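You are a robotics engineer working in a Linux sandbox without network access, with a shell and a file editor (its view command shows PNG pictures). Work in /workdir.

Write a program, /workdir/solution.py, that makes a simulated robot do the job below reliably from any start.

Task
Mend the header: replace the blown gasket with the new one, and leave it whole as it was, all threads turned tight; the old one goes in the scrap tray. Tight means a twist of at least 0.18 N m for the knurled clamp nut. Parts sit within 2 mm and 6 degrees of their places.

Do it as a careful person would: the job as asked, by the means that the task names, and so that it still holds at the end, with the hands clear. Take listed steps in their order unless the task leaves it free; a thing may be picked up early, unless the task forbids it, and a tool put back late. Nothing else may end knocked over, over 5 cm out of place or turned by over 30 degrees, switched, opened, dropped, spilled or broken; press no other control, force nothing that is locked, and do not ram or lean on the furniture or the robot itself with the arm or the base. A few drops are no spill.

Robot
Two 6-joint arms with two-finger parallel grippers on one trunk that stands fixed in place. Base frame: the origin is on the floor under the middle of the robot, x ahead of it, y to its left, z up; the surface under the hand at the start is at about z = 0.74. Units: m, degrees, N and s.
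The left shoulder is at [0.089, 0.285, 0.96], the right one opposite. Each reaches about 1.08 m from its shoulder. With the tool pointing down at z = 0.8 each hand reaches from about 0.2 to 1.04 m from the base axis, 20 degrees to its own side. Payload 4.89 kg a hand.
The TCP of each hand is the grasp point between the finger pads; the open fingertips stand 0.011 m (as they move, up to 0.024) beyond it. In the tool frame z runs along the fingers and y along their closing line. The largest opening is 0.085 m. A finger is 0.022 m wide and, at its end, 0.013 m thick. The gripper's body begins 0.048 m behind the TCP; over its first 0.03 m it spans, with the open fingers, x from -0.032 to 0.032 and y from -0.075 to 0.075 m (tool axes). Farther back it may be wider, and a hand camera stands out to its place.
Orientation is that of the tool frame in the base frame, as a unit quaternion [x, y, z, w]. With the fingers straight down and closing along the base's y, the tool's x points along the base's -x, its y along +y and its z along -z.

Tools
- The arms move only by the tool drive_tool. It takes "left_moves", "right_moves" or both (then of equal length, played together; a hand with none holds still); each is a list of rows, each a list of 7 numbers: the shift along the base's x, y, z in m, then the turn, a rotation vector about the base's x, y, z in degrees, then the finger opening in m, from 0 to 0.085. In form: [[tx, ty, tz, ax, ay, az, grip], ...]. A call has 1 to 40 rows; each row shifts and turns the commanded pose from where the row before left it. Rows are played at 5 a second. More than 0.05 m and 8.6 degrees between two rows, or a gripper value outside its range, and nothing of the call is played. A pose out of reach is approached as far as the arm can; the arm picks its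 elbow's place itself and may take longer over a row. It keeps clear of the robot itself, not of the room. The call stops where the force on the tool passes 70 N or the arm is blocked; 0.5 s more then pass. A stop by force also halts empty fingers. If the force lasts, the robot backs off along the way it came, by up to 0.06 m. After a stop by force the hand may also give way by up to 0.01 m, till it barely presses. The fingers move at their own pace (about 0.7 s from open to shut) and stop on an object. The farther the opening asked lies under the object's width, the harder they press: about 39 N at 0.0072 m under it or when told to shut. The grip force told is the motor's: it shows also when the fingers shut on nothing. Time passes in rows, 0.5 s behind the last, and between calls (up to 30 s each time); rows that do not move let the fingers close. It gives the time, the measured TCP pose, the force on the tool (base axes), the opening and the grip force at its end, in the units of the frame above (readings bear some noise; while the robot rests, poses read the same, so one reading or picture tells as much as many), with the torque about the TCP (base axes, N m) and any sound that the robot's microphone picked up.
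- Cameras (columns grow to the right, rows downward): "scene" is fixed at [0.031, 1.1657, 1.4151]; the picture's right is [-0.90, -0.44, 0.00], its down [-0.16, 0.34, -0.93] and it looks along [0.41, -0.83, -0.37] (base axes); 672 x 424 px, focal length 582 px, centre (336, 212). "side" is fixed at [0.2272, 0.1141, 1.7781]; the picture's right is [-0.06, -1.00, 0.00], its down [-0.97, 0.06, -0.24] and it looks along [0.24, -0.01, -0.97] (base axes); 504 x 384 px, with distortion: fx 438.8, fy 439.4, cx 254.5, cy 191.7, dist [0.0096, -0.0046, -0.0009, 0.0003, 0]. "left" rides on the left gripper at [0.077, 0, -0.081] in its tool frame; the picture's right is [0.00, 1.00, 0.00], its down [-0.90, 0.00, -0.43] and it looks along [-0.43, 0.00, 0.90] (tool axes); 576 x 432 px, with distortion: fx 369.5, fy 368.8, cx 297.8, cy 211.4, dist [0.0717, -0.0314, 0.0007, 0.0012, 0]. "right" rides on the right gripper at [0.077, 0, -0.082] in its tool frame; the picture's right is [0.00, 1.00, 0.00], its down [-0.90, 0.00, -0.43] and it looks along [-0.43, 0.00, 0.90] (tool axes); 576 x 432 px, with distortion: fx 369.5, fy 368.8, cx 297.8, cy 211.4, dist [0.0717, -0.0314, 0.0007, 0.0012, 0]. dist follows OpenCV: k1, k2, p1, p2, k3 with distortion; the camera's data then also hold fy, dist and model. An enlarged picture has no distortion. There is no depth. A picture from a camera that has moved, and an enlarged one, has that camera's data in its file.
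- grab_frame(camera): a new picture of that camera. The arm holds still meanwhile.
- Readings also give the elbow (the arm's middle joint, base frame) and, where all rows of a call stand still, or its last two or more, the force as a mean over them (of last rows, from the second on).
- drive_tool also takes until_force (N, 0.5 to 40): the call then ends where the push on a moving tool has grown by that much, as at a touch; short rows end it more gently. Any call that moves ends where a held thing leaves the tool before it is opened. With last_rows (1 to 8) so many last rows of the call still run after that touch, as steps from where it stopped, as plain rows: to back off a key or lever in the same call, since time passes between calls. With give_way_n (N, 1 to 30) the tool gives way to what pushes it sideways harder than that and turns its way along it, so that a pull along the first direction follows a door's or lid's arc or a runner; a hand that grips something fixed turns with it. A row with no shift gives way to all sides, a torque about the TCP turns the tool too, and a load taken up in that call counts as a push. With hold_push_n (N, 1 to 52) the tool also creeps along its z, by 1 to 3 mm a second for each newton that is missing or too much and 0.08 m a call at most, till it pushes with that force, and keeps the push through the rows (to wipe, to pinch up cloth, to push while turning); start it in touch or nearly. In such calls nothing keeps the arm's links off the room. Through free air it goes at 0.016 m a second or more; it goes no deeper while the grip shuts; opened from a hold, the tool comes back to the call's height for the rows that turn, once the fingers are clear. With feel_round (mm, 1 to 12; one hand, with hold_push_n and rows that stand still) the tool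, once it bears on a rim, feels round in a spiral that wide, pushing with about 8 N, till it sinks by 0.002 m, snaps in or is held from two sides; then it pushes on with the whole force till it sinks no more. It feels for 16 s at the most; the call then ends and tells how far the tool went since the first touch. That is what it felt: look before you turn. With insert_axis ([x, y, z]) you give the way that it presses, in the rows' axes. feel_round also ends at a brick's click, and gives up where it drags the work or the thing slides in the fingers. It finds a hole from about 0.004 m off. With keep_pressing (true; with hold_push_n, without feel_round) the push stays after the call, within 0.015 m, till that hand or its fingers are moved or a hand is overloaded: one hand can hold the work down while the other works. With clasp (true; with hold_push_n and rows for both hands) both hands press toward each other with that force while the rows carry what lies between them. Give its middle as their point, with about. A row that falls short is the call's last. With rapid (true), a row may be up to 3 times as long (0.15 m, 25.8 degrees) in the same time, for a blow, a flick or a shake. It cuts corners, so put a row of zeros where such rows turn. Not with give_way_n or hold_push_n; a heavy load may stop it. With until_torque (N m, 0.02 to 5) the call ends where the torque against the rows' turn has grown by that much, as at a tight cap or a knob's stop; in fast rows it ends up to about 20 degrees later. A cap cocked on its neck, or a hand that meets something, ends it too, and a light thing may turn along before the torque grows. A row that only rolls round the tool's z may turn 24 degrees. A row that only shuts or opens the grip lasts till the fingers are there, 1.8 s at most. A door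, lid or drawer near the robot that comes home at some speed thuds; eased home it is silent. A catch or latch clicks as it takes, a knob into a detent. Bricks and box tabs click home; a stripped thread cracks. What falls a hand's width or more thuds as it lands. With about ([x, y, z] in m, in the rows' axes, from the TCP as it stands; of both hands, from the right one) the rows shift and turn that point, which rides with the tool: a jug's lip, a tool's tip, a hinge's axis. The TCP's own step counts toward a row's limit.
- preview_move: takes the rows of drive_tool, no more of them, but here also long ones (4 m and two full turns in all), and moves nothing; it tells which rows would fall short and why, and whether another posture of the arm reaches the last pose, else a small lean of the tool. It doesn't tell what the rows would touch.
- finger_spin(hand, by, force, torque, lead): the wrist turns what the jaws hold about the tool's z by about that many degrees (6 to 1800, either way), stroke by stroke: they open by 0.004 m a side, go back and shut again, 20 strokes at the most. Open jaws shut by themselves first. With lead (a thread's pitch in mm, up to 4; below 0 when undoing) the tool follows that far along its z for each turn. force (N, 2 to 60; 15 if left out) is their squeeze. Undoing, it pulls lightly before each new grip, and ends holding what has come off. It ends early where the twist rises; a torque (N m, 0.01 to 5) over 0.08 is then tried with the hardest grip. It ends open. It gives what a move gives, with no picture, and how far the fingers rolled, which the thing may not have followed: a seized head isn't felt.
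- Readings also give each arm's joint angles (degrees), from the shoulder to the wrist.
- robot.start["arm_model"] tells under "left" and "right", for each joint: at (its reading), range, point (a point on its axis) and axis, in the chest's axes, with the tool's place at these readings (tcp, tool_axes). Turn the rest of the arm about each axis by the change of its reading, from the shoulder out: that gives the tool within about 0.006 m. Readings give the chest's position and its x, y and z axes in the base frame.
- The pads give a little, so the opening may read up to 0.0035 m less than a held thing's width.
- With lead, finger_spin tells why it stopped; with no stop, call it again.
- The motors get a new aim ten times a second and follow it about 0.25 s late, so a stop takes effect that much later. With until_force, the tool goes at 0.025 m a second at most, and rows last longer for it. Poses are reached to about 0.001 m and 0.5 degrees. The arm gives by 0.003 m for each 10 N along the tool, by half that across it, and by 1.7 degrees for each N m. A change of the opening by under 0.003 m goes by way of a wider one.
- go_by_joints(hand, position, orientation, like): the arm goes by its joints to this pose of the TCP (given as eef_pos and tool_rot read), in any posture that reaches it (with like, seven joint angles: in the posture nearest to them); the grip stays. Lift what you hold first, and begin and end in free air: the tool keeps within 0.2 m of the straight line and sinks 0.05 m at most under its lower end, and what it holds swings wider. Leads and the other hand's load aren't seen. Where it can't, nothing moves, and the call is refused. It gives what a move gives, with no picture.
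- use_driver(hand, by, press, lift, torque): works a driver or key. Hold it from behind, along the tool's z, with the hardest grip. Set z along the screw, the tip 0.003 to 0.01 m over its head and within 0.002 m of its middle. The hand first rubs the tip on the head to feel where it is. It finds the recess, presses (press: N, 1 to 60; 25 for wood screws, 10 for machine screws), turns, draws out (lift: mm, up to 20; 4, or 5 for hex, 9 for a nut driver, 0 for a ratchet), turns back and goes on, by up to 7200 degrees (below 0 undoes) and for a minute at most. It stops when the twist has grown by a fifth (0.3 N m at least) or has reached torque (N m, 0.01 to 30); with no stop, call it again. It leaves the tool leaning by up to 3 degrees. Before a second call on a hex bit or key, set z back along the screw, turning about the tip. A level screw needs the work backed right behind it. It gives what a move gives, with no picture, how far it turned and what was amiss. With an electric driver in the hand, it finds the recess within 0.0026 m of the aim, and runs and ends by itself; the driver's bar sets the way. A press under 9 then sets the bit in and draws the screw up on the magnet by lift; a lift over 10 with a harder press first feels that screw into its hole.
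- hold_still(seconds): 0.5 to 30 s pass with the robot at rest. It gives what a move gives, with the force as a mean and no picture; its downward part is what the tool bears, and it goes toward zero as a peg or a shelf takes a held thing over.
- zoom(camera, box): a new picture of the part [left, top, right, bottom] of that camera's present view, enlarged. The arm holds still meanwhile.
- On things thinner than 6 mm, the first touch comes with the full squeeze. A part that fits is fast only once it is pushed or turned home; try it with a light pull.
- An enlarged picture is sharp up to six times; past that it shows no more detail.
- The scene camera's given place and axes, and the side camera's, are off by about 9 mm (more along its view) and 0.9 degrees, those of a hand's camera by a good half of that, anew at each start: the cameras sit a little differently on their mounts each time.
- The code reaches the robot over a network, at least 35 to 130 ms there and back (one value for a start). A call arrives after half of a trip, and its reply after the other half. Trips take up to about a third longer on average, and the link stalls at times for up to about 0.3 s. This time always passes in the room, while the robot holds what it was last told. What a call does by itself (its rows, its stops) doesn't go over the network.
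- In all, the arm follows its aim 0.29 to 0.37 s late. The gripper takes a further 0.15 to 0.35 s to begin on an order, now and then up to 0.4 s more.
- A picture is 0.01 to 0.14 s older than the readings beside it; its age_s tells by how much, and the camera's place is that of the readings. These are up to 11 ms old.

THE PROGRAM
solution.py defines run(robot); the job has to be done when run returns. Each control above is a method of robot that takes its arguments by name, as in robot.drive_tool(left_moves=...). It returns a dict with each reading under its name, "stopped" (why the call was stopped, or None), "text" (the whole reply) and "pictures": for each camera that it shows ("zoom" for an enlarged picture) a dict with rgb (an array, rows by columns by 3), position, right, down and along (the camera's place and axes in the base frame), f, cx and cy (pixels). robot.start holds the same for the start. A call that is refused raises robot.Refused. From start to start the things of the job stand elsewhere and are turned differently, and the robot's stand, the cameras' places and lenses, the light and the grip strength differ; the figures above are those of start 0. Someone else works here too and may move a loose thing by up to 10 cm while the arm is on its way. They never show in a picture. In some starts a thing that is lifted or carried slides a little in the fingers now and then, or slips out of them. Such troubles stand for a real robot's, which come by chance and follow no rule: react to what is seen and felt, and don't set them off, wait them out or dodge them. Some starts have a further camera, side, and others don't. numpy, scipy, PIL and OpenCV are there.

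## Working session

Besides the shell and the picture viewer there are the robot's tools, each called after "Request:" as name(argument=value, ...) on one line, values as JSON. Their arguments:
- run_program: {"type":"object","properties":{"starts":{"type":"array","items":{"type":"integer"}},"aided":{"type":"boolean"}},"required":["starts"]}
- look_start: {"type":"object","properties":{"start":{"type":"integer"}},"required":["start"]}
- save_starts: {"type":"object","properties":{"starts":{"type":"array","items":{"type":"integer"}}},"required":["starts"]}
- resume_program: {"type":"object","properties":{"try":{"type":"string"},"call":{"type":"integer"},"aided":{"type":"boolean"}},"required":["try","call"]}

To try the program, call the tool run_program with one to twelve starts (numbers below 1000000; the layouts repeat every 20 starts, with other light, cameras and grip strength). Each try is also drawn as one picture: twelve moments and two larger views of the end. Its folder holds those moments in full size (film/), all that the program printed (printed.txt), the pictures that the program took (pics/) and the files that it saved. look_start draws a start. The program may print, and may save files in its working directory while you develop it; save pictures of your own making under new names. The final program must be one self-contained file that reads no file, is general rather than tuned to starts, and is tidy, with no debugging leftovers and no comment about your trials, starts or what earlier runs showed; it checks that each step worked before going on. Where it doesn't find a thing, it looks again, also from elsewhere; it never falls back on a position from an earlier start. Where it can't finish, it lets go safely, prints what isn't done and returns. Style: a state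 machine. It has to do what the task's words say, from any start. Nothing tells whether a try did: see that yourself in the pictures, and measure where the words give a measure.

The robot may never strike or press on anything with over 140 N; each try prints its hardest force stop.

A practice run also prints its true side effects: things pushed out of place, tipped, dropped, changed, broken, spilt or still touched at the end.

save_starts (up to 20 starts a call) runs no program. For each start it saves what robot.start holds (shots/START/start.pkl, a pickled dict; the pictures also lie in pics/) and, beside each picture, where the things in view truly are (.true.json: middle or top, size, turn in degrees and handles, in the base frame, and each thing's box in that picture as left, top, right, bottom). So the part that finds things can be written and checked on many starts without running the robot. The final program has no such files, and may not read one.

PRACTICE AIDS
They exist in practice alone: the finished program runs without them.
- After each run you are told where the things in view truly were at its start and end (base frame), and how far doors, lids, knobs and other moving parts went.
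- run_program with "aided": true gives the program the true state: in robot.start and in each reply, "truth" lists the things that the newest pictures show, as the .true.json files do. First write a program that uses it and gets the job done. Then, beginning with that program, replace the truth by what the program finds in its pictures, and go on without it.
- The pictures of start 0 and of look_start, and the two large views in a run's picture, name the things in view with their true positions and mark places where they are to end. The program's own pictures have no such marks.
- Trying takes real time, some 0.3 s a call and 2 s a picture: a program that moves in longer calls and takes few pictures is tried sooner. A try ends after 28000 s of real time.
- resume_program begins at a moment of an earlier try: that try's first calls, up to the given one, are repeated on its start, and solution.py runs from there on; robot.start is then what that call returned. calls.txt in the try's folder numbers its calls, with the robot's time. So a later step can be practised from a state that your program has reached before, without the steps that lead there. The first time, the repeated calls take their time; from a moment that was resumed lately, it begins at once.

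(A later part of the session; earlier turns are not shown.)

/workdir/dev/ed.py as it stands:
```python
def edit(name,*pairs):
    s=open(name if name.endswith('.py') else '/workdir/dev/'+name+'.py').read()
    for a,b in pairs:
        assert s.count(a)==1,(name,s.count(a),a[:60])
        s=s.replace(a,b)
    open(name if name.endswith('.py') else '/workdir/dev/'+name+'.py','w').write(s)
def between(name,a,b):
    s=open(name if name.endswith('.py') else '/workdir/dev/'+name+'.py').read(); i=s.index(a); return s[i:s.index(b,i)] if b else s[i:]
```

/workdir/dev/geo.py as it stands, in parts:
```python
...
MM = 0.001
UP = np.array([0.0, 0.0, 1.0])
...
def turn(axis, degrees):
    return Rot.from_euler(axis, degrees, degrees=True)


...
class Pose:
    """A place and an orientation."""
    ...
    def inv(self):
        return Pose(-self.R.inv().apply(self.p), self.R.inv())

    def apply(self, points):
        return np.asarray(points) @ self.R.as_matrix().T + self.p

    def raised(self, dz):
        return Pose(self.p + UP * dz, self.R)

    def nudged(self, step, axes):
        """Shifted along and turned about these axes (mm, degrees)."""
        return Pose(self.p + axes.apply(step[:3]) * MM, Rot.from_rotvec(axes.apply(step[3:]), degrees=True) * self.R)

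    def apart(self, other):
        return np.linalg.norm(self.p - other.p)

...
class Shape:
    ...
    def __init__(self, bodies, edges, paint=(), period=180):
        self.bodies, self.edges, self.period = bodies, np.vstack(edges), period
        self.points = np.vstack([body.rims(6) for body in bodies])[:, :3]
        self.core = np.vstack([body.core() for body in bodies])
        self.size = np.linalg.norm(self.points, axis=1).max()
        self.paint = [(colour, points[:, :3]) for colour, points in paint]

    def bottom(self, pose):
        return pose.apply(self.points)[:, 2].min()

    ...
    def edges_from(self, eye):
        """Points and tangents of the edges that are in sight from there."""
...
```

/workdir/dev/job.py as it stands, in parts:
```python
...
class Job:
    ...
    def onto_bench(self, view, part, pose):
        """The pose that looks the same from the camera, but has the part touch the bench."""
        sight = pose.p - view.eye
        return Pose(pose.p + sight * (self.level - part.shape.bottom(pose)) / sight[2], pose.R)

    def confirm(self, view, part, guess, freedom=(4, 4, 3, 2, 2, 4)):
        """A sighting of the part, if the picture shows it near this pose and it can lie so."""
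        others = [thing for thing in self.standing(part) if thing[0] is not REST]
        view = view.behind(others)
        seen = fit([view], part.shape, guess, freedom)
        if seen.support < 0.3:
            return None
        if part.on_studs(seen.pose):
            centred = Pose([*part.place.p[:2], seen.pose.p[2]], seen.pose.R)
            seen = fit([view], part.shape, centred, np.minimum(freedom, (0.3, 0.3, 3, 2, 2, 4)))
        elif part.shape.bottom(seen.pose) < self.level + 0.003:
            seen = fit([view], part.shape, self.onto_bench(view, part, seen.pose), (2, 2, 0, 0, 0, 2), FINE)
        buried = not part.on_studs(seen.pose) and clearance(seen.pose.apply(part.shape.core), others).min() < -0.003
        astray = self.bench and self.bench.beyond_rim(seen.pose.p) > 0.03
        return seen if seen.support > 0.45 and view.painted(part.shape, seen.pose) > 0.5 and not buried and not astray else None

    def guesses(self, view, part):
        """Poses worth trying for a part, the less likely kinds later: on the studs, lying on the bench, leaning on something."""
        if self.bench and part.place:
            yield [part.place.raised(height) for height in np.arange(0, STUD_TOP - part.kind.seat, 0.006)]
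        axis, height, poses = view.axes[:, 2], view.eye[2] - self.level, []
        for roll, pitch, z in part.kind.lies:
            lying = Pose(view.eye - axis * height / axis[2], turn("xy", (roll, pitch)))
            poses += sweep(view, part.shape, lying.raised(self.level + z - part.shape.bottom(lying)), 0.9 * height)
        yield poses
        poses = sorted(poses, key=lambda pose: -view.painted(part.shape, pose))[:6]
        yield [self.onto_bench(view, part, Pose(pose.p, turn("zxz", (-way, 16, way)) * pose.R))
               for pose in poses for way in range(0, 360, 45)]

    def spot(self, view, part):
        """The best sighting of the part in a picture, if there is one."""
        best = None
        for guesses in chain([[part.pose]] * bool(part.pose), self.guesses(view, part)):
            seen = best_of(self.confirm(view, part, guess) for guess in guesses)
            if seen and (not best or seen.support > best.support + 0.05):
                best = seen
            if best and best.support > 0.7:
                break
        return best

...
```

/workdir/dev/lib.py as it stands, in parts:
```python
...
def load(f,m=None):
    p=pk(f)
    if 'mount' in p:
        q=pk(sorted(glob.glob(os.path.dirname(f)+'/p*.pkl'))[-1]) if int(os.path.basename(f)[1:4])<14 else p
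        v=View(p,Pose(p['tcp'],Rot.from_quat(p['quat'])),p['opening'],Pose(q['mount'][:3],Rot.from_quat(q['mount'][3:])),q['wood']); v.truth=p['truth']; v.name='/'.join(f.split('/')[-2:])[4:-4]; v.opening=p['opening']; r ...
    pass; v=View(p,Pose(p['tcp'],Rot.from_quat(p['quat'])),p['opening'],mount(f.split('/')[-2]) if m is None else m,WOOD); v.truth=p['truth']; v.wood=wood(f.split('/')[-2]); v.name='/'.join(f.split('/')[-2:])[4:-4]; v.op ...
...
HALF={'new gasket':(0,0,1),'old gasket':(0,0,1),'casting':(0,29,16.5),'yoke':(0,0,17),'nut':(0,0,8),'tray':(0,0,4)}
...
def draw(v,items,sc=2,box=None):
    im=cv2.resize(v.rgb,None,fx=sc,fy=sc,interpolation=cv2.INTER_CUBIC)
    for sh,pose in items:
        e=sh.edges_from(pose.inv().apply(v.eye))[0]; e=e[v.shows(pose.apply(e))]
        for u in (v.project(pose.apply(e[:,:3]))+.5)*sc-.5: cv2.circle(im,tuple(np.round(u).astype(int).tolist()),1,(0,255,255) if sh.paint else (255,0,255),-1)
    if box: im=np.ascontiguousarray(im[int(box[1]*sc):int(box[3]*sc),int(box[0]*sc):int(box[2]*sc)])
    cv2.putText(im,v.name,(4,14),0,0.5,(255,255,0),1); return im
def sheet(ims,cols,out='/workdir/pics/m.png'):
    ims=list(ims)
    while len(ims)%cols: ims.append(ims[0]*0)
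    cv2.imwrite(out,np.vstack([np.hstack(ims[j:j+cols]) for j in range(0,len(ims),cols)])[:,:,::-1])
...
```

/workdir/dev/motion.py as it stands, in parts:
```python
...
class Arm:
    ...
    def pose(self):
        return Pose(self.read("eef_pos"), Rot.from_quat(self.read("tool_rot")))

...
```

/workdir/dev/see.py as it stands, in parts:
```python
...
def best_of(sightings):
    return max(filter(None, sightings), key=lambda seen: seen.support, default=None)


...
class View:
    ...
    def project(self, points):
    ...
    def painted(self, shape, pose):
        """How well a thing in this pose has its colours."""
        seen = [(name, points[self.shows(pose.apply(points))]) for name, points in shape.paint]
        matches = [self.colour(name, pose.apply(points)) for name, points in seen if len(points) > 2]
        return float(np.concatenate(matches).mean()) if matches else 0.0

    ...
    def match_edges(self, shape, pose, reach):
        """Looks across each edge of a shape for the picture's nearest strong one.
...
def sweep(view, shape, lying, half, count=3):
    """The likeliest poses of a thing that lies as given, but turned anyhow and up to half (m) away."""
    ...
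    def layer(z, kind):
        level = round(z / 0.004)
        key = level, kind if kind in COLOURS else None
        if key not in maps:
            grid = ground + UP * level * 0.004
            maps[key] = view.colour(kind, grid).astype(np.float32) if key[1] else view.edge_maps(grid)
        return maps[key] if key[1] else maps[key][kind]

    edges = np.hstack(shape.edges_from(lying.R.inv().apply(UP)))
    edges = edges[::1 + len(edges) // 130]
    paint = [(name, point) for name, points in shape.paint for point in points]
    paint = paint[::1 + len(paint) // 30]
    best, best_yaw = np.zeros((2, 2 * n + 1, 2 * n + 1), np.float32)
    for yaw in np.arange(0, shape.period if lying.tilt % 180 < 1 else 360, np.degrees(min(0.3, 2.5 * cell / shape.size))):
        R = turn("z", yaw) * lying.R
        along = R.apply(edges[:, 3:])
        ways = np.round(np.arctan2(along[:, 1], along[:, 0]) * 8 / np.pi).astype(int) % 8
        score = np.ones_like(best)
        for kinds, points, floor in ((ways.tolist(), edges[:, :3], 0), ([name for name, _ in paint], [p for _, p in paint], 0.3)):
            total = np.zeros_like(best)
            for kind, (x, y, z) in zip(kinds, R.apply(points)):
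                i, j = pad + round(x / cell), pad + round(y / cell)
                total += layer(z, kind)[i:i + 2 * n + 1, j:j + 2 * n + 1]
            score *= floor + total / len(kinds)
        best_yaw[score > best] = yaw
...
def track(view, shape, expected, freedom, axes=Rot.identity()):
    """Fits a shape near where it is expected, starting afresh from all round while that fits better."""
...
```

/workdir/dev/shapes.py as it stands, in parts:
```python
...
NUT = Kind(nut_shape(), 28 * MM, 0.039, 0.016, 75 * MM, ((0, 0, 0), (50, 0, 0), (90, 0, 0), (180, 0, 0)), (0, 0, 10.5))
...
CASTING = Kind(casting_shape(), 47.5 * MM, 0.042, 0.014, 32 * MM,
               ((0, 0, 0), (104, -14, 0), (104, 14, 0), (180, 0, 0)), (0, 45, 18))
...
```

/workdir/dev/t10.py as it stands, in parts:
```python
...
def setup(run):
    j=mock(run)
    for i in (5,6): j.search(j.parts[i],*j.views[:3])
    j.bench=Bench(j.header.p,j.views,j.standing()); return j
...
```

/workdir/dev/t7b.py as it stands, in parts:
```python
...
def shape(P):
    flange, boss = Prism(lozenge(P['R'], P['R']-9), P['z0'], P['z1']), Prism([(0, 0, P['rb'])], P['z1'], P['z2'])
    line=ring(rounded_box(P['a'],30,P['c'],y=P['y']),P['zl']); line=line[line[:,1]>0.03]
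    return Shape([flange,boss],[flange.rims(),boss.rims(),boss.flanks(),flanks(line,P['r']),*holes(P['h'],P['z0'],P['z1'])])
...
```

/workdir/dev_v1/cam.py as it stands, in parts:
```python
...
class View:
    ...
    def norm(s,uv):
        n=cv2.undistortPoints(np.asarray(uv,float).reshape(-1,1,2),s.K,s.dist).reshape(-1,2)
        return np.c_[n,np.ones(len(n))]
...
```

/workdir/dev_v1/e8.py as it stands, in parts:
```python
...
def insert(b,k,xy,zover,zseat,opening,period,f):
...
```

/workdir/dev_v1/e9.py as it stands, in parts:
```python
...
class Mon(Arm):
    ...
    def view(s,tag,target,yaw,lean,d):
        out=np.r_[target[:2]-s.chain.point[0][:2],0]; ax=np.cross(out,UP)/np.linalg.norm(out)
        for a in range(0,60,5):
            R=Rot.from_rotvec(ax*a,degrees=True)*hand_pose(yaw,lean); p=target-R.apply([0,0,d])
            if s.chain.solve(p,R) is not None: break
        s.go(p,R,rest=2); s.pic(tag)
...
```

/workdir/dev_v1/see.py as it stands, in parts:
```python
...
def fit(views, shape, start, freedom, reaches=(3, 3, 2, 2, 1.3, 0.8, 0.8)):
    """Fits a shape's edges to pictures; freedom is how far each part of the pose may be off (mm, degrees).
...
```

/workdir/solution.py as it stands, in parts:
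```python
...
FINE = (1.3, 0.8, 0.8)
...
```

View /workdir/pics/m.png

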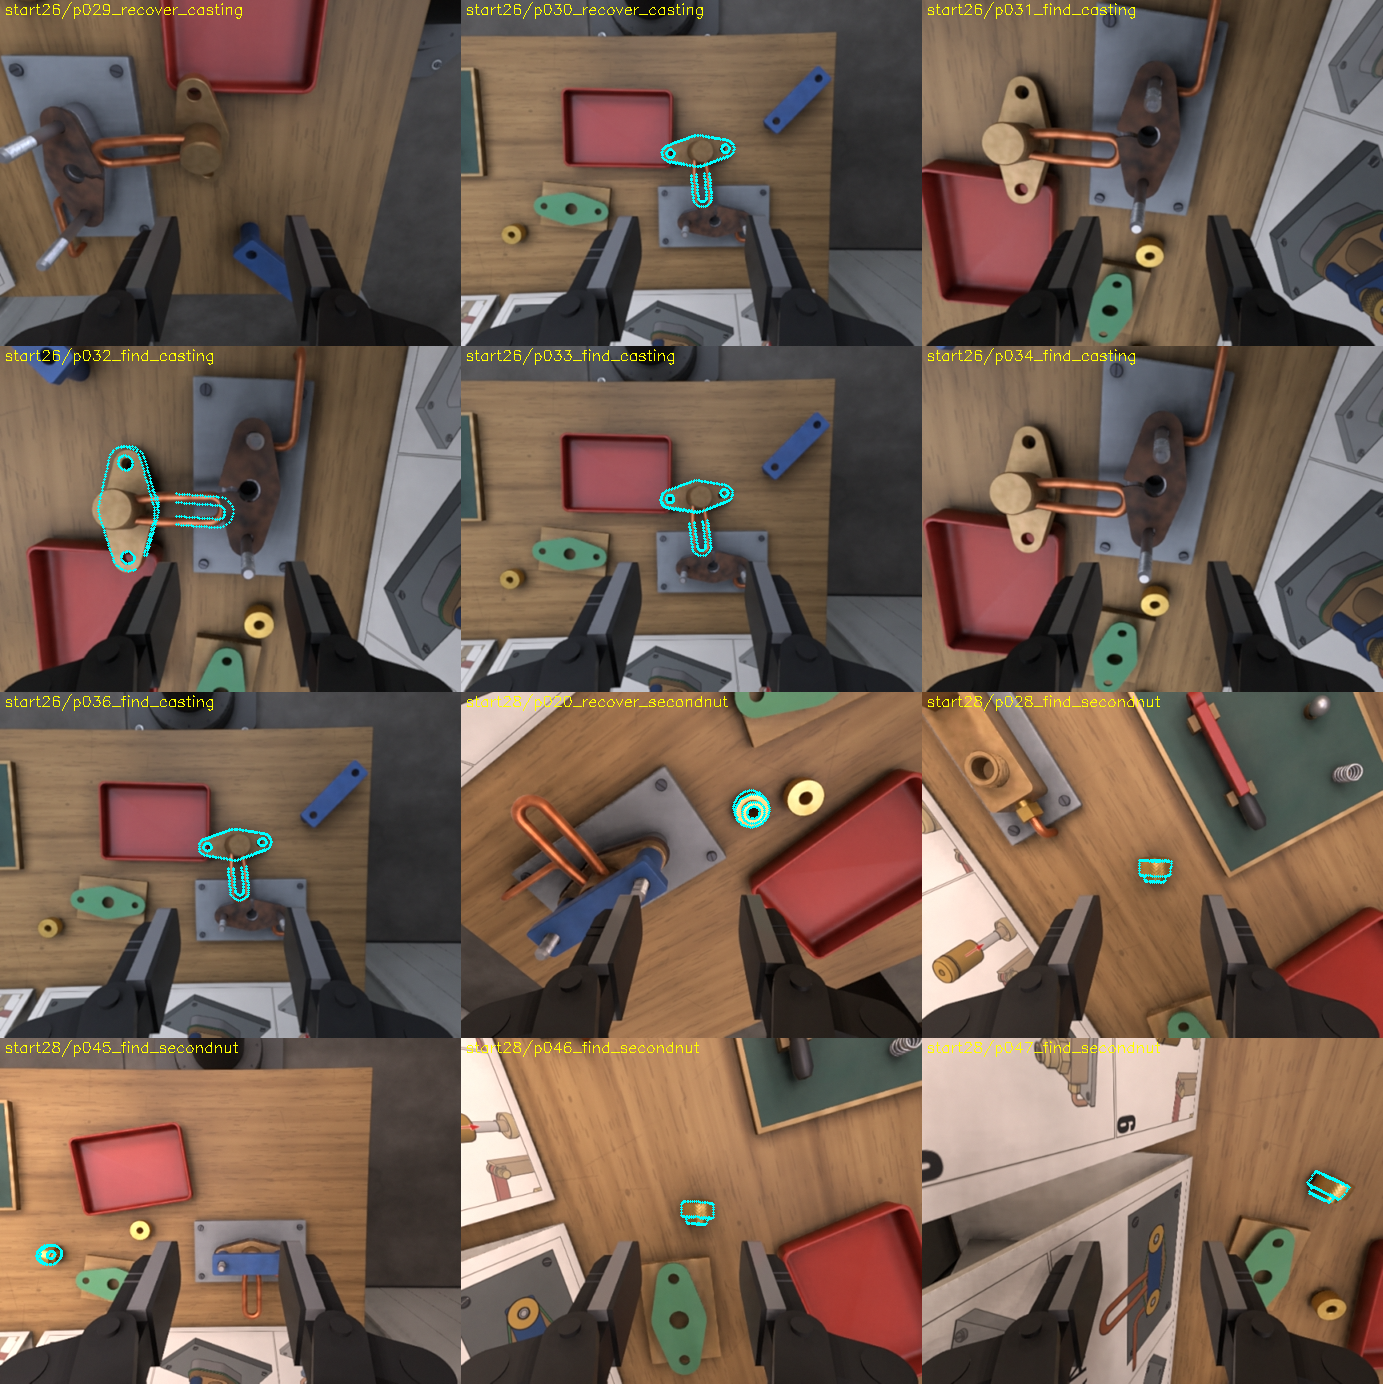

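```bash
cd /workdir/dev; cat > t11.py <<'EOF'
from t10 import *
j=setup('023_start26'); ims=[]
for n in (29,30,31,32,34):
    v=load(glob.glob(f'/workdir/runs/023_start26/p{n:03d}_*.pkl')[0]); t=[t for t in v.truth if 'casting' in t['name']][0]
    s=best_of(fit([v],CASTING.shape,Pose(t['centre'],turn('z',t['yaw'])*turn('zxz',(-w,17,w)))*Pose(-np.array(HALF['casting'])*MM),(5,5,5,8,8,5)) for w in range(0,360,30))
    print(n,t['centre'],t['yaw'],'sup %.2f paint %.2f'%(s.support,v.painted(CASTING.shape,s.pose)),s.pose.p*1e3,s.pose.R.as_euler('xyz',degrees=True),'bottom',CASTING.shape.bottom(s.pose))
    ims.append(draw(v,[(CASTING.shape,s.pose)],0.8))
    axis,height=v.axes[:,2],v.eye[2]-j.level
    for roll,pitch,z in CASTING.lies[:1]+((0,15,0),(0,-15,0),(0,0,0.012)):
        lying=Pose(v.eye-axis*height/axis[2],turn('xy',(roll,pitch)))
        print('   ',roll,pitch,z,[(np.round((p.p-s.pose.p)*1e3).tolist(),round(p.yaw-s.pose.yaw)%360) for p in sweep(v,CASTING.shape,lying.raised(j.level+z-CASTING.shape.bottom(lying)),0.9*height)])
sheet(ims,3)
EOF
python3 t11.py
```

```text
29 [0.516, 0.158, 0.771] -87.0 sup 0.58 paint 0.99 [488.42 151.53 752.71] [  2.61 -17.02 -86.54] bottom 0.7394883428305643
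    0 0 0 [([2.0, 8.0, -14.0], 4), ([104.0, 23.0, -14.0], 185), ([65.0, -8.0, -14.0], 166)]
    0 15 0 [([0.0, 8.0, -2.0], 4), ([96.0, 10.0, -2.0], 180), ([62.0, -10.0, -2.0], 158)]
    0 -15 0 [([0.0, 2.0, -2.0], 1), ([90.0, 17.0, -2.0], 180), ([60.0, 19.0, -2.0], 185)]
    0 0 0.012 [([0.0, 7.0, -2.0], 1), ([96.0, 19.0, -2.0], 185), ([65.0, -8.0, -2.0], 155)]
30 [0.516, 0.158, 0.771] -87.0 sup 0.68 paint 0.85 [489.29 151.55 751.54] [  4.95 -17.54 -87.11] bottom 0.737804057794481
    0 0 0 [([0.0, 7.0, -12.0], 359), ([95.0, 17.0, -12.0], 185), ([34.0, 34.0, -12.0], 257)]
    0 15 0 [([-2.0, 7.0, -1.0], 4), ([93.0, 12.0, -1.0], 185), ([66.0, -34.0, -1.0], 136)]
    0 -15 0 [([0.0, -0.0, -1.0], 4), ([95.0, 17.0, -1.0], 181), ([76.0, -164.0, -1.0], 346)]
    0 0 0.012 [([-2.0, 7.0, -0.0], 359), ([93.0, 17.0, -0.0], 185), ([61.0, 9.0, -0.0], 181)]
31 [0.516, 0.158, 0.771] -87.0 sup 0.79 paint 0.83 [488.25 150.7  752.53] [  2.67 -17.75 -86.66] bottom 0.7387512687678855
    0 0 0 [([-5.0, 3.0, -13.0], 356), ([82.0, 3.0, -13.0], 180), ([25.0, -32.0, -13.0], 103)]
    0 15 0 [([89.0, 4.0, -2.0], 177), ([2.0, 10.0, -2.0], 359), ([32.0, 24.0, -2.0], 243)]
    0 -15 0 [([-1.0, -0.0, -2.0], 1), ([85.0, 13.0, -2.0], 180), ([35.0, -26.0, -2.0], 103)]
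    0 0 0.012 [([-2.0, 7.0, -1.0], 356), ([89.0, 7.0, -1.0], 177), ([29.0, -30.0, -1.0], 103)]
32 [0.516, 0.158, 0.771] -87.0 sup 0.74 paint 0.83 [488.16 150.8  752.51] [  2.3  -17.81 -86.69] bottom 0.7387053002806189
    0 0 0 [([-3.0, 3.0, -13.0], 359), ([85.0, 9.0, -13.0], 183), ([27.0, -29.0, -13.0], 106)]
    0 15 0 [([90.0, 4.0, -2.0], 177), ([-2.0, 13.0, -2.0], 356), ([33.0, 25.0, -2.0], 243)]
    0 -15 0 [([-2.0, -0.0, -2.0], 1), ([85.0, 16.0, -2.0], 183), ([37.0, -23.0, -2.0], 109)]
    0 0 0.012 [([-3.0, 9.0, -1.0], 356), ([87.0, 13.0, -1.0], 183), ([30.0, -26.0, -1.0], 106)]
34 [0.516, 0.158, 0.771] -87.0 sup 0.79 paint 0.84 [488.35 150.87 752.26] [  3.04 -17.81 -86.59] bottom 0.7384277826807814
    0 0 0 [([-4.0, 2.0, -13.0], 356), ([83.0, 4.0, -13.0], 180), ([20.0, -29.0, -13.0], 98)]
    0 15 0 [([87.0, 7.0, -1.0], 180), ([-1.0, 13.0, -1.0], 356), ([35.0, 23.0, -1.0], 240)]
    0 -15 0 [([-1.0, 2.0, -1.0], 359), ([86.0, 14.0, -1.0], 180), ([29.0, 28.0, -1.0], 238)]
    0 0 0.012 [([-1.0, 8.0, -1.0], 356), ([90.0, 8.0, -1.0], 177), ([27.0, -26.0, -1.0], 103)]
```

View /workdir/pics/m.png

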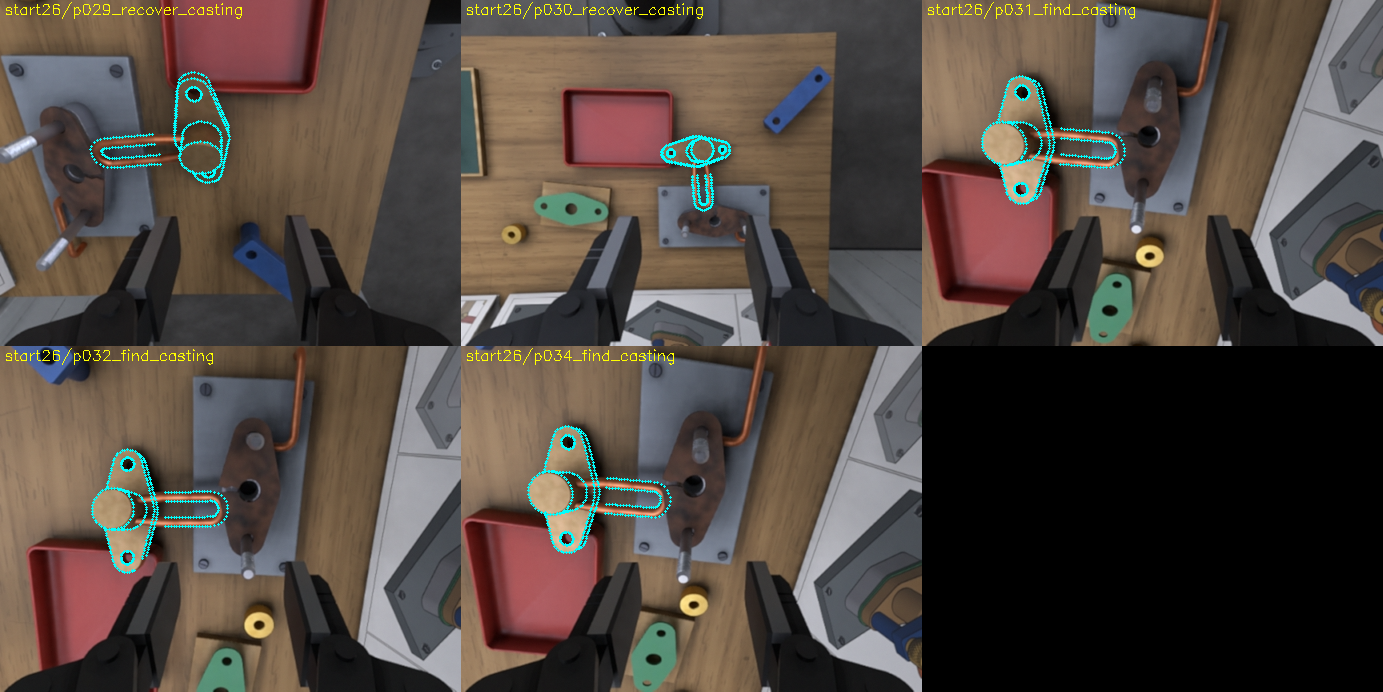

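```bash
cd /workdir/dev; cat > t11.py <<'EOF'
from t10 import *
j=setup('023_start26'); p=j.parts[3]; sh=p.shape
def tilted(v,pose,way,deg):
    c=Pose(pose.apply(sh.points.mean(0))); q=c*Pose(R=turn('zxz',(-way,deg,way)))*c.inv()*pose
    mid=q.apply(sh.points.mean(0)); sight=mid-v.eye
    return Pose(q.p+sight*(j.level-sh.bottom(q))/sight[2],q.R)
for n in (29,30,31,32,34):
    v=load(glob.glob(f'/workdir/runs/023_start26/p{n:03d}_*.pkl')[0]); t=[t for t in v.truth if 'casting' in t['name']][0]
    axis,height=v.axes[:,2],v.eye[2]-j.level
    def show(tag,s,t0): print('  ',tag,'sup %.2f'%s.support,np.round((s.pose.apply(np.array(HALF['casting'])*MM)-t['centre'])*1e3),'tilt %.0f'%s.pose.tilt,'%.1fs'%(time.time()-t0),end='')
    for roll,pitch,z in CASTING.lies[:1]+CASTING.lies[3:]:
        lying=Pose(v.eye-axis*height/axis[2],turn('xy',(roll,pitch)))
        g=sweep(v,sh,lying.raised(j.level+z-sh.bottom(lying)),0.9*height)[0]; print(n,roll,end='')
        t0=time.time(); show('A',track(v,sh,g,(5,5,5,10,10,5)),t0)
        t0=time.time(); b=best_of(fit([v],sh,tilted(v,g,w,16),(5,5,5,8,8,5)) for w in range(0,360,45)); show('B',b,t0)
        t0=time.time(); show('B+',track(v,sh,b.pose,(4,4,4,6,6,4)),t0)
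        t0=time.time(); b=best_of(fit([v],sh,tilted(v,g,w,16),(5,5,5,8,8,5),(6,5,4,3,2,2,*FINE)) for w in range(0,360,45)); show('C',b,t0); print()
EOF
python3 t11.py
```

```text
29 0   A sup 0.36 [  2.   6. -17.] tilt 5 0.7s   B sup 0.57 [ 0.  1. -2.] tilt 17 0.3s   B+ sup 0.57 [ 0.  1. -2.] tilt 17 0.7s   C sup 0.57 [ 0.  1. -2.] tilt 17 0.5s
29 180   A sup 0.35 [ 38.  14. -24.] tilt 170 1.3s   B sup 0.31 [ 33.   9. -10.] tilt 166 0.3s   B+ sup 0.30 [ 33.  10. -10.] tilt 166 0.9s   C sup 0.37 [ 39.  14. -20.] tilt 163 0.8s
30 0   A sup 0.70 [ 1. -0. -8.] tilt 17 1.3s   B sup 0.73 [ 1.  0. -2.] tilt 18 0.3s   B+ sup 0.70 [ 1.  0. -3.] tilt 18 1.2s   C sup 0.70 [ 1.  0. -4.] tilt 17 0.4s
30 180   A sup 0.57 [  2.  -0. -14.] tilt 174 1.1s   B sup 0.59 [  2.   0. -10.] tilt 170 0.3s   B+ sup 0.55 [  2.  -1. -13.] tilt 173 0.6s   C sup 0.60 [  2.   0. -10.] tilt 170 0.4s
31 0   A sup 0.44 [ -4.  -8. -18.] tilt 4 1.1s   B sup 0.33 [ -4.  -8. -23.] tilt 22 0.5s   B+ sup 0.36 [ -4.  -8. -24.] tilt 24 1.3s   C sup 0.79 [ 0. -0. -2.] tilt 18 0.5s
31 180   A sup 0.66 [  2.  -7. -23.] tilt 164 1.7s   B sup 0.32 [  1.  -6. -21.] tilt 161 0.4s   B+ sup 0.48 [ -3.  -8. -21.] tilt 156 1.7s   C sup 0.48 [  6.  -5. -13.] tilt 169 0.4s
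32 0   A sup 0.47 [ -1.  -7. -23.] tilt 9 1.2s   B sup 0.74 [ 0. -0. -2.] tilt 18 0.3s   B+ sup 0.74 [ 0. -0. -2.] tilt 18 0.6s   C sup 0.75 [-0. -1. -3.] tilt 18 0.4s
32 180   A sup 0.45 [  5.  -1. -11.] tilt 171 0.6s   B sup 0.46 [ 7. -0. -8.] tilt 167 0.3s   B+ sup 0.46 [ 7. -0. -8.] tilt 167 0.6s   C sup 0.55 [  3.  -6. -19.] tilt 161 0.4s
34 0   A sup 0.43 [ -3.  -7. -17.] tilt 5 0.6s   B sup 0.77 [ 0. -1. -3.] tilt 18 0.4s   B+ sup 0.80 [ 0. -0. -2.] tilt 18 0.7s   C sup 0.79 [ 0. -0. -2.] tilt 18 0.4s
34 180   A sup 0.67 [  2.  -7. -23.] tilt 165 1.7s   B sup 0.36 [  1.  -5. -21.] tilt 163 0.3s   B+ sup 0.38 [  1.  -6. -20.] tilt 163 0.6s   C sup 0.48 [  6.  -5. -13.] tilt 169 0.4s
```

```bash
cd /workdir/dev; cat > /tmp/e.py <<'EOF'
import sys; sys.path.insert(0,'/workdir/dev')
from ed import *
edit('geo',
('''        self.size = np.linalg''','''        self.middle = self.points.mean(0)
        self.size = np.linalg'''),
('''    def apart(self, other):''','''    def turned(self, R, about):
        return Pose(about + R.apply(self.p - about), R * self.R)

    def apart(self, other):'''))
edit('job',
('''        sight = pose.p - view.eye
        return Pose(pose.p''','''        sight = pose.apply(part.shape.middle) - view.eye
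        return Pose(pose.p'''),
(between('job','        axis, height, poses =','    def spot('),'''        axis, height, found = view.axes[:, 2], view.eye[2] - self.level, []
        for roll, pitch, z in part.kind.lies:
            lying = Pose(view.eye - axis * height / axis[2], turn("xy", (roll, pitch)))
            found.append(sweep(view, part.shape, lying.raised(self.level + z - part.shape.bottom(lying)), 0.9 * height))
        yield chain(*found)
        yield (self.best_leaning(view, part, pose) for poses in found for pose in poses[:2])

    def best_leaning(self, view, part, pose):
        """The tilted pose near a level one that fits the picture best."""
        tilted = [pose.turned(turn("zxz", (-way, 16, way)), pose.apply(part.shape.middle)) for way in range(0, 360, 45)]
        return best_of(fit([view], part.shape, self.onto_bench(view, part, guess), (5, 5, 5, 8, 8, 5), (6, 5, 4, 3, 2, 1.3))
                       for guess in tilted).pose

'''))
EOF
python3 /tmp/e.py; python3 t10.py 023_start26:29,30,31,32,33,34,36 023_start28:20,28,45,46,47 2>&1 | tail -20;  python3 t10.py 022_start18:49,50,51,52,53 023_start29:14,15,16,17,19,23,27 2>&1 | tail -20
```

```text
start26/p029_recover_casting sup 0.58 paint 0.99 err [ 0.3  0.5 -1.4] tilt 17/17 11.6s
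start26/p030_recover_casting sup 0.69 paint 0.84 err [ 0.7  0.6 -1.2] tilt 17/17 11.4s
start26/p031_find_casting sup 0.81 paint 0.82 err [ 0.3  0.  -0.9] tilt 18/17 13.6s
start26/p032_find_casting sup 0.77 paint 0.83 err [ 0.4  0.1 -1.1] tilt 18/17 14.0s
start26/p033_find_casting sup 0.67 paint 0.87 err [ 0.3  0.9 -1.1] tilt 18/17 11.1s
start26/p034_find_casting sup 0.80 paint 0.83 err [ 0.4  0.3 -0.9] tilt 18/17 12.6s
start26/p036_find_casting sup 0.70 paint 0.83 err [ 1.1 -0.6 -1.6] tilt 17/17 10.8s
start28/p020_recover_secondnut sup 0.82 paint 0.96 err [ 0.8  0.  -0.3] tilt 180/180 1.8s
start28/p028_find_secondnut sup 0.73 paint 0.99 err [0.2 1.8 0.1] tilt 100/90 4.0s
start28/p045_find_secondnut sup 0.62 paint 0.92 err [ 0.5 -2.9 -2.3] tilt 37/90 3.6s
start28/p046_find_secondnut sup 0.71 paint 0.96 err [-0.5  1.1  0.1] tilt 100/90 3.9s
start28/p047_find_secondnut sup 0.63 paint 0.92 err [ 3.6 -0.9 -0.6] tilt 93/90 3.7s
start18/p049_recover_casting sup 0.69 paint 0.80 err [ 0.3 -0.  -0.8] tilt 105/105 11.6s
start18/p050_recover_casting NONE tilt 105 10.2s
start18/p051_recover_casting NONE tilt 105 10.3s
start18/p052_recover_casting sup 0.60 paint 0.63 err [ 0.   0.6 -0.8] tilt 105/105 10.2s
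start18/p053_recover_casting sup 0.73 paint 0.63 err [ 0.4 -0.  -0.8] tilt 105/105 7.5s
start29/p014_recover_firstnut sup 0.71 paint 0.95 err [-0.3  0.3 -1.2] tilt 90/90 3.3s
start29/p015_recover_firstnut sup 0.89 paint 0.87 err [ 0.3  0.7 -1.1] tilt 84/90 4.0s
start29/p016_find_firstnut sup 0.65 paint 0.95 err [ 0.  -0.3 -1.2] tilt 90/90 3.4s
start29/p017_find_firstnut sup 0.57 paint 0.91 err [ 0.1  0.3 -1.5] tilt 59/90 3.3s
start29/p019_find_firstnut sup 0.58 paint 0.88 err [ 0.3  0.2 -1.5] tilt 58/90 3.3s
start29/p023_find_firstnut sup 0.48 paint 0.86 err [ 2.4  2.  -3.7] tilt 17/90 3.4s
start29/p027_find_firstnut sup 0.75 paint 0.91 err [-0.7 -1.3  0. ] tilt 100/90 3.6s
```

```bash
cd /workdir/dev; cat > t11.py <<'EOF'
from lib import *
ims=[]
for run,n in (('023_start28',46),('023_start28',28),('023_start28',47),('023_start28',30),('023_start29',23),('023_start29',27),('023_start29',17),('023_start29',29)):
    v=load(glob.glob(f'/workdir/runs/{run}/p{n:03d}_*.pkl')[0]); t=max([t for t in v.truth if 'nut' in t['name']],key=lambda t:t['tilt'])
    s=best_of(fit([v],NUT.shape,Pose(t['centre'],turn('xz',(t['tilt'],t['yaw']+a)))*Pose([0,0,-0.008]),(2,2,0.3,0.3,0.3,2)) for a in (0,180))
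    c=v.project(s.pose.apply(NUT.shape.middle)); r=0.022*370/np.linalg.norm(s.pose.p-v.eye); sc=165/r
    M=np.array([[sc,0,170-sc*c[0]],[0,sc,170-sc*c[1]]]); im=cv2.warpAffine(v.rgb,M,(340,340),flags=cv2.INTER_CUBIC)
    pts,nor,found,st=v.match_edges(NUT.shape,s.pose,0.0008); uv=v.project(s.pose.apply(pts)); miss=np.abs(((found-uv)*nor).sum(1))*np.linalg.norm(s.pose.p-v.eye)/370*1e3
    for u,m,k in zip(uv,miss,st): cv2.circle(im,tuple(np.round(M@[*u,1]).astype(int).tolist()),2,(0,255,255) if m<0.6 and k>0.5 else (255,0,0),-1)
    cv2.putText(im,'%s %.2f'%(n,s.support),(4,14),0,0.5,(255,255,0),1); ims.append(im)
sheet(ims,4)
EOF
python3 t11.py
```

```text
(no output)
```

View /workdir/pics/m.png

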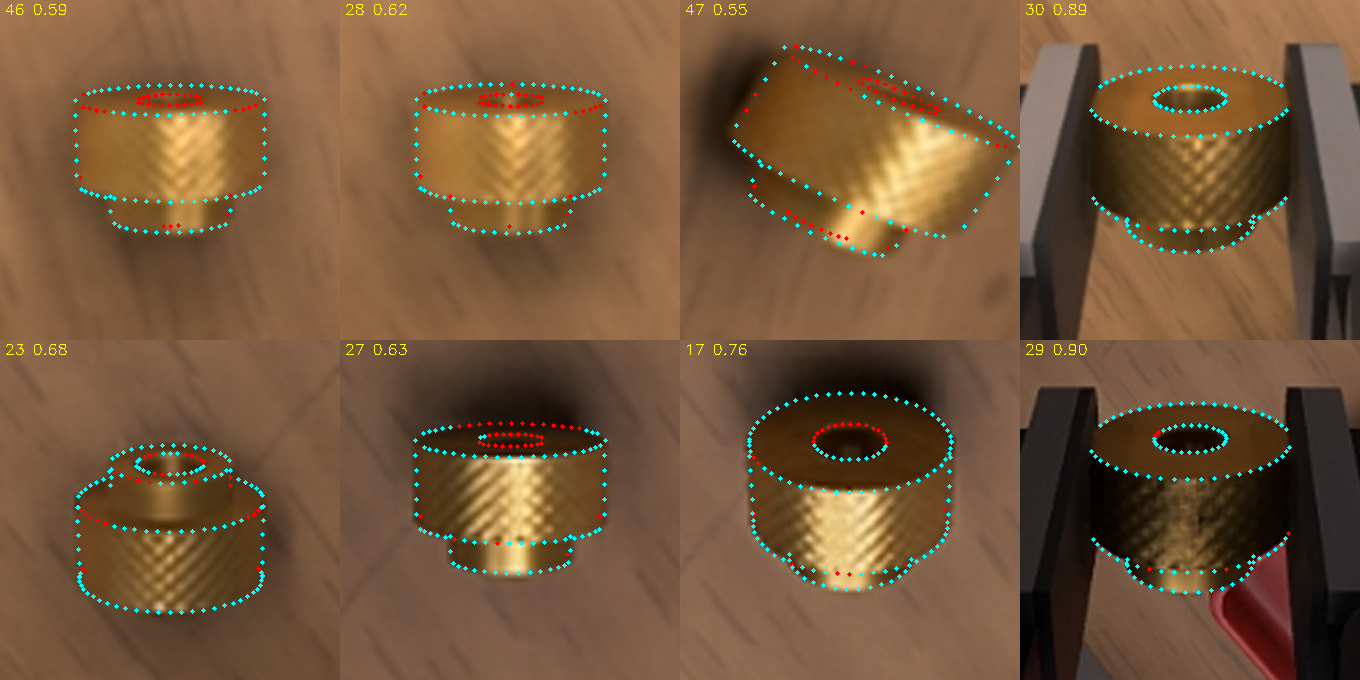

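```bash
cd /workdir/dev; cat > /tmp/e.py <<'EOF'
import sys; sys.path.insert(0,'/workdir/dev')
from ed import *
edit('job',
('''        yield chain(*found)
        yield (self.best_leaning(view, part, pose) for poses in found for pose in poses[:2])
''','''        yield (pose.turned(turn("z", yaw), pose.apply(part.shape.middle)) for pose in chain(*found)
               for yaw in range(0, 360, 30 if part.kind is NUT and pose.tilt % 180 > 1 else 360))
        yield (self.best_leaning(view, part, pose) for poses in found for pose in poses[:2] if part.kind is not NUT)
'''))
EOF
python3 /tmp/e.py; python3 t10.py 023_start28:20,21,28,31,33,35,37,39,41,45,46,47 2>&1 | tail -20 & python3 t10.py 023_start29:14,15,16,17,19,21,23,25,27,30,32,36 2>&1 | tail -20; wait
```

```text
start29/p014_recover_firstnut NONE tilt 90 4.7s
start29/p015_recover_firstnut sup 0.54 paint 0.59 err [ 2.6  3.8 -5.6] tilt 0/90 7.6s
start29/p016_find_firstnut sup 0.65 paint 0.95 err [ 0.  -0.3 -1.2] tilt 90/90 5.7s
start29/p017_find_firstnut sup 0.46 paint 0.88 err [ 0.9  2.7 -5.6] tilt 0/90 6.2s
start29/p019_find_firstnut sup 0.48 paint 0.87 err [ 0.4 -0.1 -2.2] tilt 50/90 4.9s
start29/p021_find_firstnut sup 0.50 paint 0.90 err [-0.6  1.3 -2.2] tilt 50/90 6.2s
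start29/p023_find_firstnut NONE tilt 90 4.3s
start29/p025_find_firstnut sup 0.54 paint 0.87 err [ 0.6  0.3 -2.2] tilt 50/90 5.1s
start29/p027_find_firstnut sup 0.60 paint 0.88 err [ 0.3  0.  -1.1] tilt 90/90 3.9s
start29/p030_find_firstnut sup 0.45 paint 0.87 err [ 0.7  0.8 -2.2] tilt 50/90 6.8s
start29/p032_find_firstnut NONE tilt 90 5.6s
start29/p036_find_firstnut sup 0.49 paint 0.75 err [ 2.7  4.2 -1.2] tilt 90/90 5.2s
start28/p020_recover_secondnut sup 0.82 paint 0.96 err [ 0.8  0.  -0.3] tilt 180/180 5.9s
start28/p021_find_secondnut sup 0.74 paint 0.94 err [-0.  -0.6 -0.3] tilt 180/180 7.4s
start28/p028_find_secondnut sup 0.63 paint 0.97 err [-0.5  0.4 -1. ] tilt 90/90 7.1s
start28/p031_find_secondnut NONE tilt 90 7.3s
start28/p033_find_secondnut sup 0.60 paint 0.95 err [ 0.8 -0.  -1. ] tilt 90/90 6.9s
start28/p035_find_secondnut sup 0.60 paint 0.96 err [ 0.8 -0.  -1. ] tilt 90/90 7.4s
start28/p037_find_secondnut sup 0.69 paint 0.89 err [-0.3 -0.1 -1. ] tilt 90/90 5.8s
start28/p039_find_secondnut NONE tilt 90 6.8s
start28/p041_find_secondnut NONE tilt 90 6.7s
start28/p045_find_secondnut sup 0.52 paint 0.86 err [-0.4 -5.4 -2. ] tilt 50/90 6.7s
start28/p046_find_secondnut NONE tilt 90 5.0s
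start28/p047_find_secondnut sup 0.54 paint 0.93 err [ 3.2 -1.2 -1. ] tilt 90/90 4.8s
```

```bash
cd /workdir/dev; cat > t11.py <<'EOF'
from t10 import *
for run,ns in (('023_start28',(31,46)),('023_start29',(17,23))):
  j=setup(run); sh=NUT.shape; p=j.parts[0]
  for n in ns:
    v=load(glob.glob(f'/workdir/runs/{run}/p{n:03d}_*.pkl')[0]); t=max([t for t in v.truth if 'nut' in t['name']],key=lambda t:t['tilt'])
    s=best_of(fit([v],NUT.shape,Pose(t['centre'],turn('xz',(t['tilt'],t['yaw']+a)))*Pose([0,0,-0.008]),(2,2,0.3,0.3,0.3,2)) for a in (0,180))
    axis,height=v.axes[:,2],v.eye[2]-j.level; print(n,s.support,s.pose.yaw,s.pose.p,sh.bottom(s.pose),j.level)
    for roll,pitch,z in NUT.lies:
        lying=Pose(v.eye-axis*height/axis[2],turn('xy',(roll,pitch)))
        G=sweep(v,sh,lying.raised(j.level+z-sh.bottom(lying)),0.9*height)
        print('   ',roll,[(np.round((g.apply(sh.middle)-s.pose.apply(sh.middle))*1e3).tolist(),round(g.yaw-s.pose.yaw)%360) for g in G])
    for d in ([2,0,0,0,0,0],[0,2,0,0,0,0],[0,0,0,0,0,15],[0,0,0,0,0,-15],[3,3,0,0,0,10]):
        g=s.pose.nudged(np.array(d,float),Rot.identity()); print('  ',d,'%.2f %.2f'%(fit([v],sh,g,(4,4,3,2,2,4)).support,fit([v],sh,g,(4,4,3,2,2,20)).support),end='')
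    print()
EOF
python3 t11.py
```

```text
31 0.7017847723194531 -14.826108595685723 [ 0.53 -0.18  0.75] 0.7405286269358875 0.739517993764391
    0 [([-31.0, 115.0, -7.0], 15), ([0.0, -2.0, -7.0], 15), ([173.0, 58.0, -7.0], 15)]
    50 [([170.0, 59.0, -3.0], 14), ([1.0, 1.0, -3.0], 3), ([174.0, 125.0, -3.0], 279)]
    90 [([173.0, 129.0, -1.0], 57), ([170.0, 57.0, -1.0], 68), ([-2.0, -7.0, -1.0], 163)]
    180 [([180.0, 63.0, -4.0], 15), ([2.0, 1.0, -4.0], 15), ([-30.0, 120.0, -4.0], 15)]
   [2, 0, 0, 0, 0, 0] 0.71 0.71   [0, 2, 0, 0, 0, 0] 0.71 0.71   [0, 0, 0, 0, 0, 15] 0.32 0.71   [0, 0, 0, 0, 0, -15] 0.30 0.71   [3, 3, 0, 0, 0, 10] 0.18 0.20
46 0.5935510106575794 -15.098226142886181 [ 0.53 -0.18  0.75] 0.7405389149560562 0.739517993764391
    0 [([160.0, 43.0, -7.0], 15), ([-1.0, -1.0, -7.0], 15), ([32.0, 43.0, -7.0], 15)]
    50 [([157.0, 45.0, -3.0], 14), ([2.0, 2.0, -3.0], 353), ([47.0, 125.0, -3.0], 353)]
    90 [([1.0, 2.0, -1.0], 353), ([-1.0, -3.0, -1.0], 195), ([158.0, 43.0, -1.0], 68)]
    180 [([163.0, 44.0, -4.0], 15), ([1.0, -1.0, -4.0], 15), ([35.0, 44.0, -4.0], 15)]
   [2, 0, 0, 0, 0, 0] 0.60 0.60   [0, 2, 0, 0, 0, 0] 0.60 0.60   [0, 0, 0, 0, 0, 15] 0.26 0.60   [0, 0, 0, 0, 0, -15] 0.31 0.59   [3, 3, 0, 0, 0, 10] 0.32 0.39
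17 0.7586987142940219 145.99927132594283 [0.27 0.11 0.75] 0.7405467863693205 0.7393705530100756
    0 [([2.0, 2.0, -7.0], 214)]
    50 [([-0.0, -0.0, -3.0], 351), ([7.0, 10.0, -3.0], 181), ([104.0, -207.0, -3.0], 118)]
    90 [([8.0, 9.0, -1.0], 181), ([97.0, -254.0, -1.0], 309), ([99.0, -233.0, -1.0], 298)]
    180 [([-1.0, -1.0, -4.0], 214)]
   [2, 0, 0, 0, 0, 0] 0.77 0.77   [0, 2, 0, 0, 0, 0] 0.77 0.77   [0, 0, 0, 0, 0, 15] 0.42 0.77   [0, 0, 0, 0, 0, -15] 0.39 0.76   [3, 3, 0, 0, 0, 10] 0.33 0.34
23 0.6813996223558625 145.83411849216847 [0.27 0.11 0.75] 0.7405454236350744 0.7393705530100756
    0 [([3.0, 4.0, -7.0], 214), ([225.0, 16.0, -7.0], 214)]
    50 [([1.0, 7.0, -3.0], 213), ([230.0, 18.0, -3.0], 309), ([188.0, -40.0, -3.0], 118)]
    90 [([8.0, -1.0, -1.0], 86), ([-5.0, 7.0, -1.0], 278), ([231.0, 20.0, -1.0], 299)]
    180 [([6.0, 6.0, -4.0], 214)]
   [2, 0, 0, 0, 0, 0] 0.69 0.69   [0, 2, 0, 0, 0, 0] 0.68 0.66   [0, 0, 0, 0, 0, 15] 0.42 0.67   [0, 0, 0, 0, 0, -15] 0.39 0.66   [3, 3, 0, 0, 0, 10] 0.21 0.23
```

```bash
cd /workdir/dev; cat > /tmp/e.py <<'EOF'
import sys; sys.path.insert(0,'/workdir/dev')
from ed import *
edit('see',
('''    edges = np.hstack(shape.edges_from(lying.R.inv().apply(UP)))
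    edges = edges[::1 + len(edges) // 130]
''',''),
('''        along = R.apply(edges[:, 3:])
''','''        edges = np.hstack(shape.edges_from(R.inv().apply(view.eye - lying.p)))
        edges = edges[::1 + len(edges) // 130]
        along = R.apply(edges[:, 3:])
'''))
edit('job',
(between('job','        yield (pose.turned(turn("z", yaw)','    def best_leaning('),'''        if part.kind is NUT:  # small and round, it looks different from each side: search again close round each find
            yield (again for pose in chain(*found) for again in sweep(view, part.shape, pose, 0.02, 1))
        else:
            yield chain(*found)
            yield (self.best_leaning(view, part, pose) for poses in found for pose in poses[:2])

'''),
('''freedom=(4, 4, 3, 2, 2, 4)):''','''freedom=(4, 4, 3, 2, 2, 12)):'''),
('''(0.3, 0.3, 3, 2, 2, 4)''','''(0.3, 0.3, 4, 2, 2, 4)'''))
EOF
python3 /tmp/e.py; python3 t10.py 023_start28:20,21,28,31,33,35,37,39,41,45,46,47 > /tmp/a 2>&1 & python3 t10.py 023_start29:14,15,16,17,19,21,23,25,27,30,32,36 2>&1 | tail -20; wait; cat /tmp/a
```

```text
start29/p014_recover_firstnut sup 0.70 paint 0.95 err [-0.3  0.2 -1.2] tilt 90/90 3.4s
start29/p015_recover_firstnut sup 0.87 paint 0.87 err [ 0.   0.2 -1.2] tilt 89/90 3.8s
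start29/p016_find_firstnut sup 0.64 paint 0.95 err [ 0.  -0.3 -1.2] tilt 90/90 3.1s
start29/p017_find_firstnut sup 0.51 paint 0.79 err [-2.8  4.  -1.2] tilt 90/90 3.1s
start29/p019_find_firstnut sup 0.54 paint 0.83 err [ 0.7  0.1 -2.2] tilt 50/90 2.6s
start29/p021_find_firstnut sup 0.56 paint 0.88 err [ 0.5  0.4 -2.2] tilt 50/90 2.9s
start29/p023_find_firstnut NONE tilt 90 4.0s
start29/p025_find_firstnut sup 0.56 paint 0.87 err [ 0.6  0.3 -2.2] tilt 50/90 3.3s
start29/p027_find_firstnut sup 0.62 paint 0.87 err [ 0.2  0.1 -1.1] tilt 90/90 3.7s
start29/p030_find_firstnut NONE tilt 90 2.7s
start29/p032_find_firstnut NONE tilt 90 2.8s
start29/p036_find_firstnut sup 0.49 paint 0.94 err [ 2.9  4.3 -1.1] tilt 90/90 4.1s
start28/p020_recover_secondnut sup 0.82 paint 0.96 err [ 0.8  0.  -0.3] tilt 180/180 4.2s
start28/p021_find_secondnut sup 0.74 paint 0.94 err [-0.  -0.6 -0.3] tilt 180/180 2.8s
start28/p028_find_secondnut sup 0.62 paint 0.96 err [-0.6  0.5 -1. ] tilt 90/90 4.0s
start28/p031_find_secondnut sup 0.53 paint 0.95 err [-0.8 -5.1 -1. ] tilt 90/90 2.8s
start28/p033_find_secondnut sup 0.52 paint 0.96 err [-0.9 -4.8 -1. ] tilt 90/90 3.0s
start28/p035_find_secondnut NONE tilt 90 4.1s
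start28/p037_find_secondnut sup 0.69 paint 0.90 err [-0.3 -0.2 -1. ] tilt 90/90 3.7s
start28/p039_find_secondnut NONE tilt 90 3.2s
start28/p041_find_secondnut sup 0.59 paint 0.93 err [ 0.4 -0.1 -1. ] tilt 90/90 3.7s
start28/p045_find_secondnut sup 0.50 paint 0.90 err [-0.7 -1.1 -5.5] tilt 0/90 3.0s
start28/p046_find_secondnut sup 0.60 paint 0.94 err [-0.8 -0.3 -1. ] tilt 90/90 3.9s
start28/p047_find_secondnut sup 0.55 paint 0.93 err [ 3.2 -1.2 -1. ] tilt 90/90 4.1s
```

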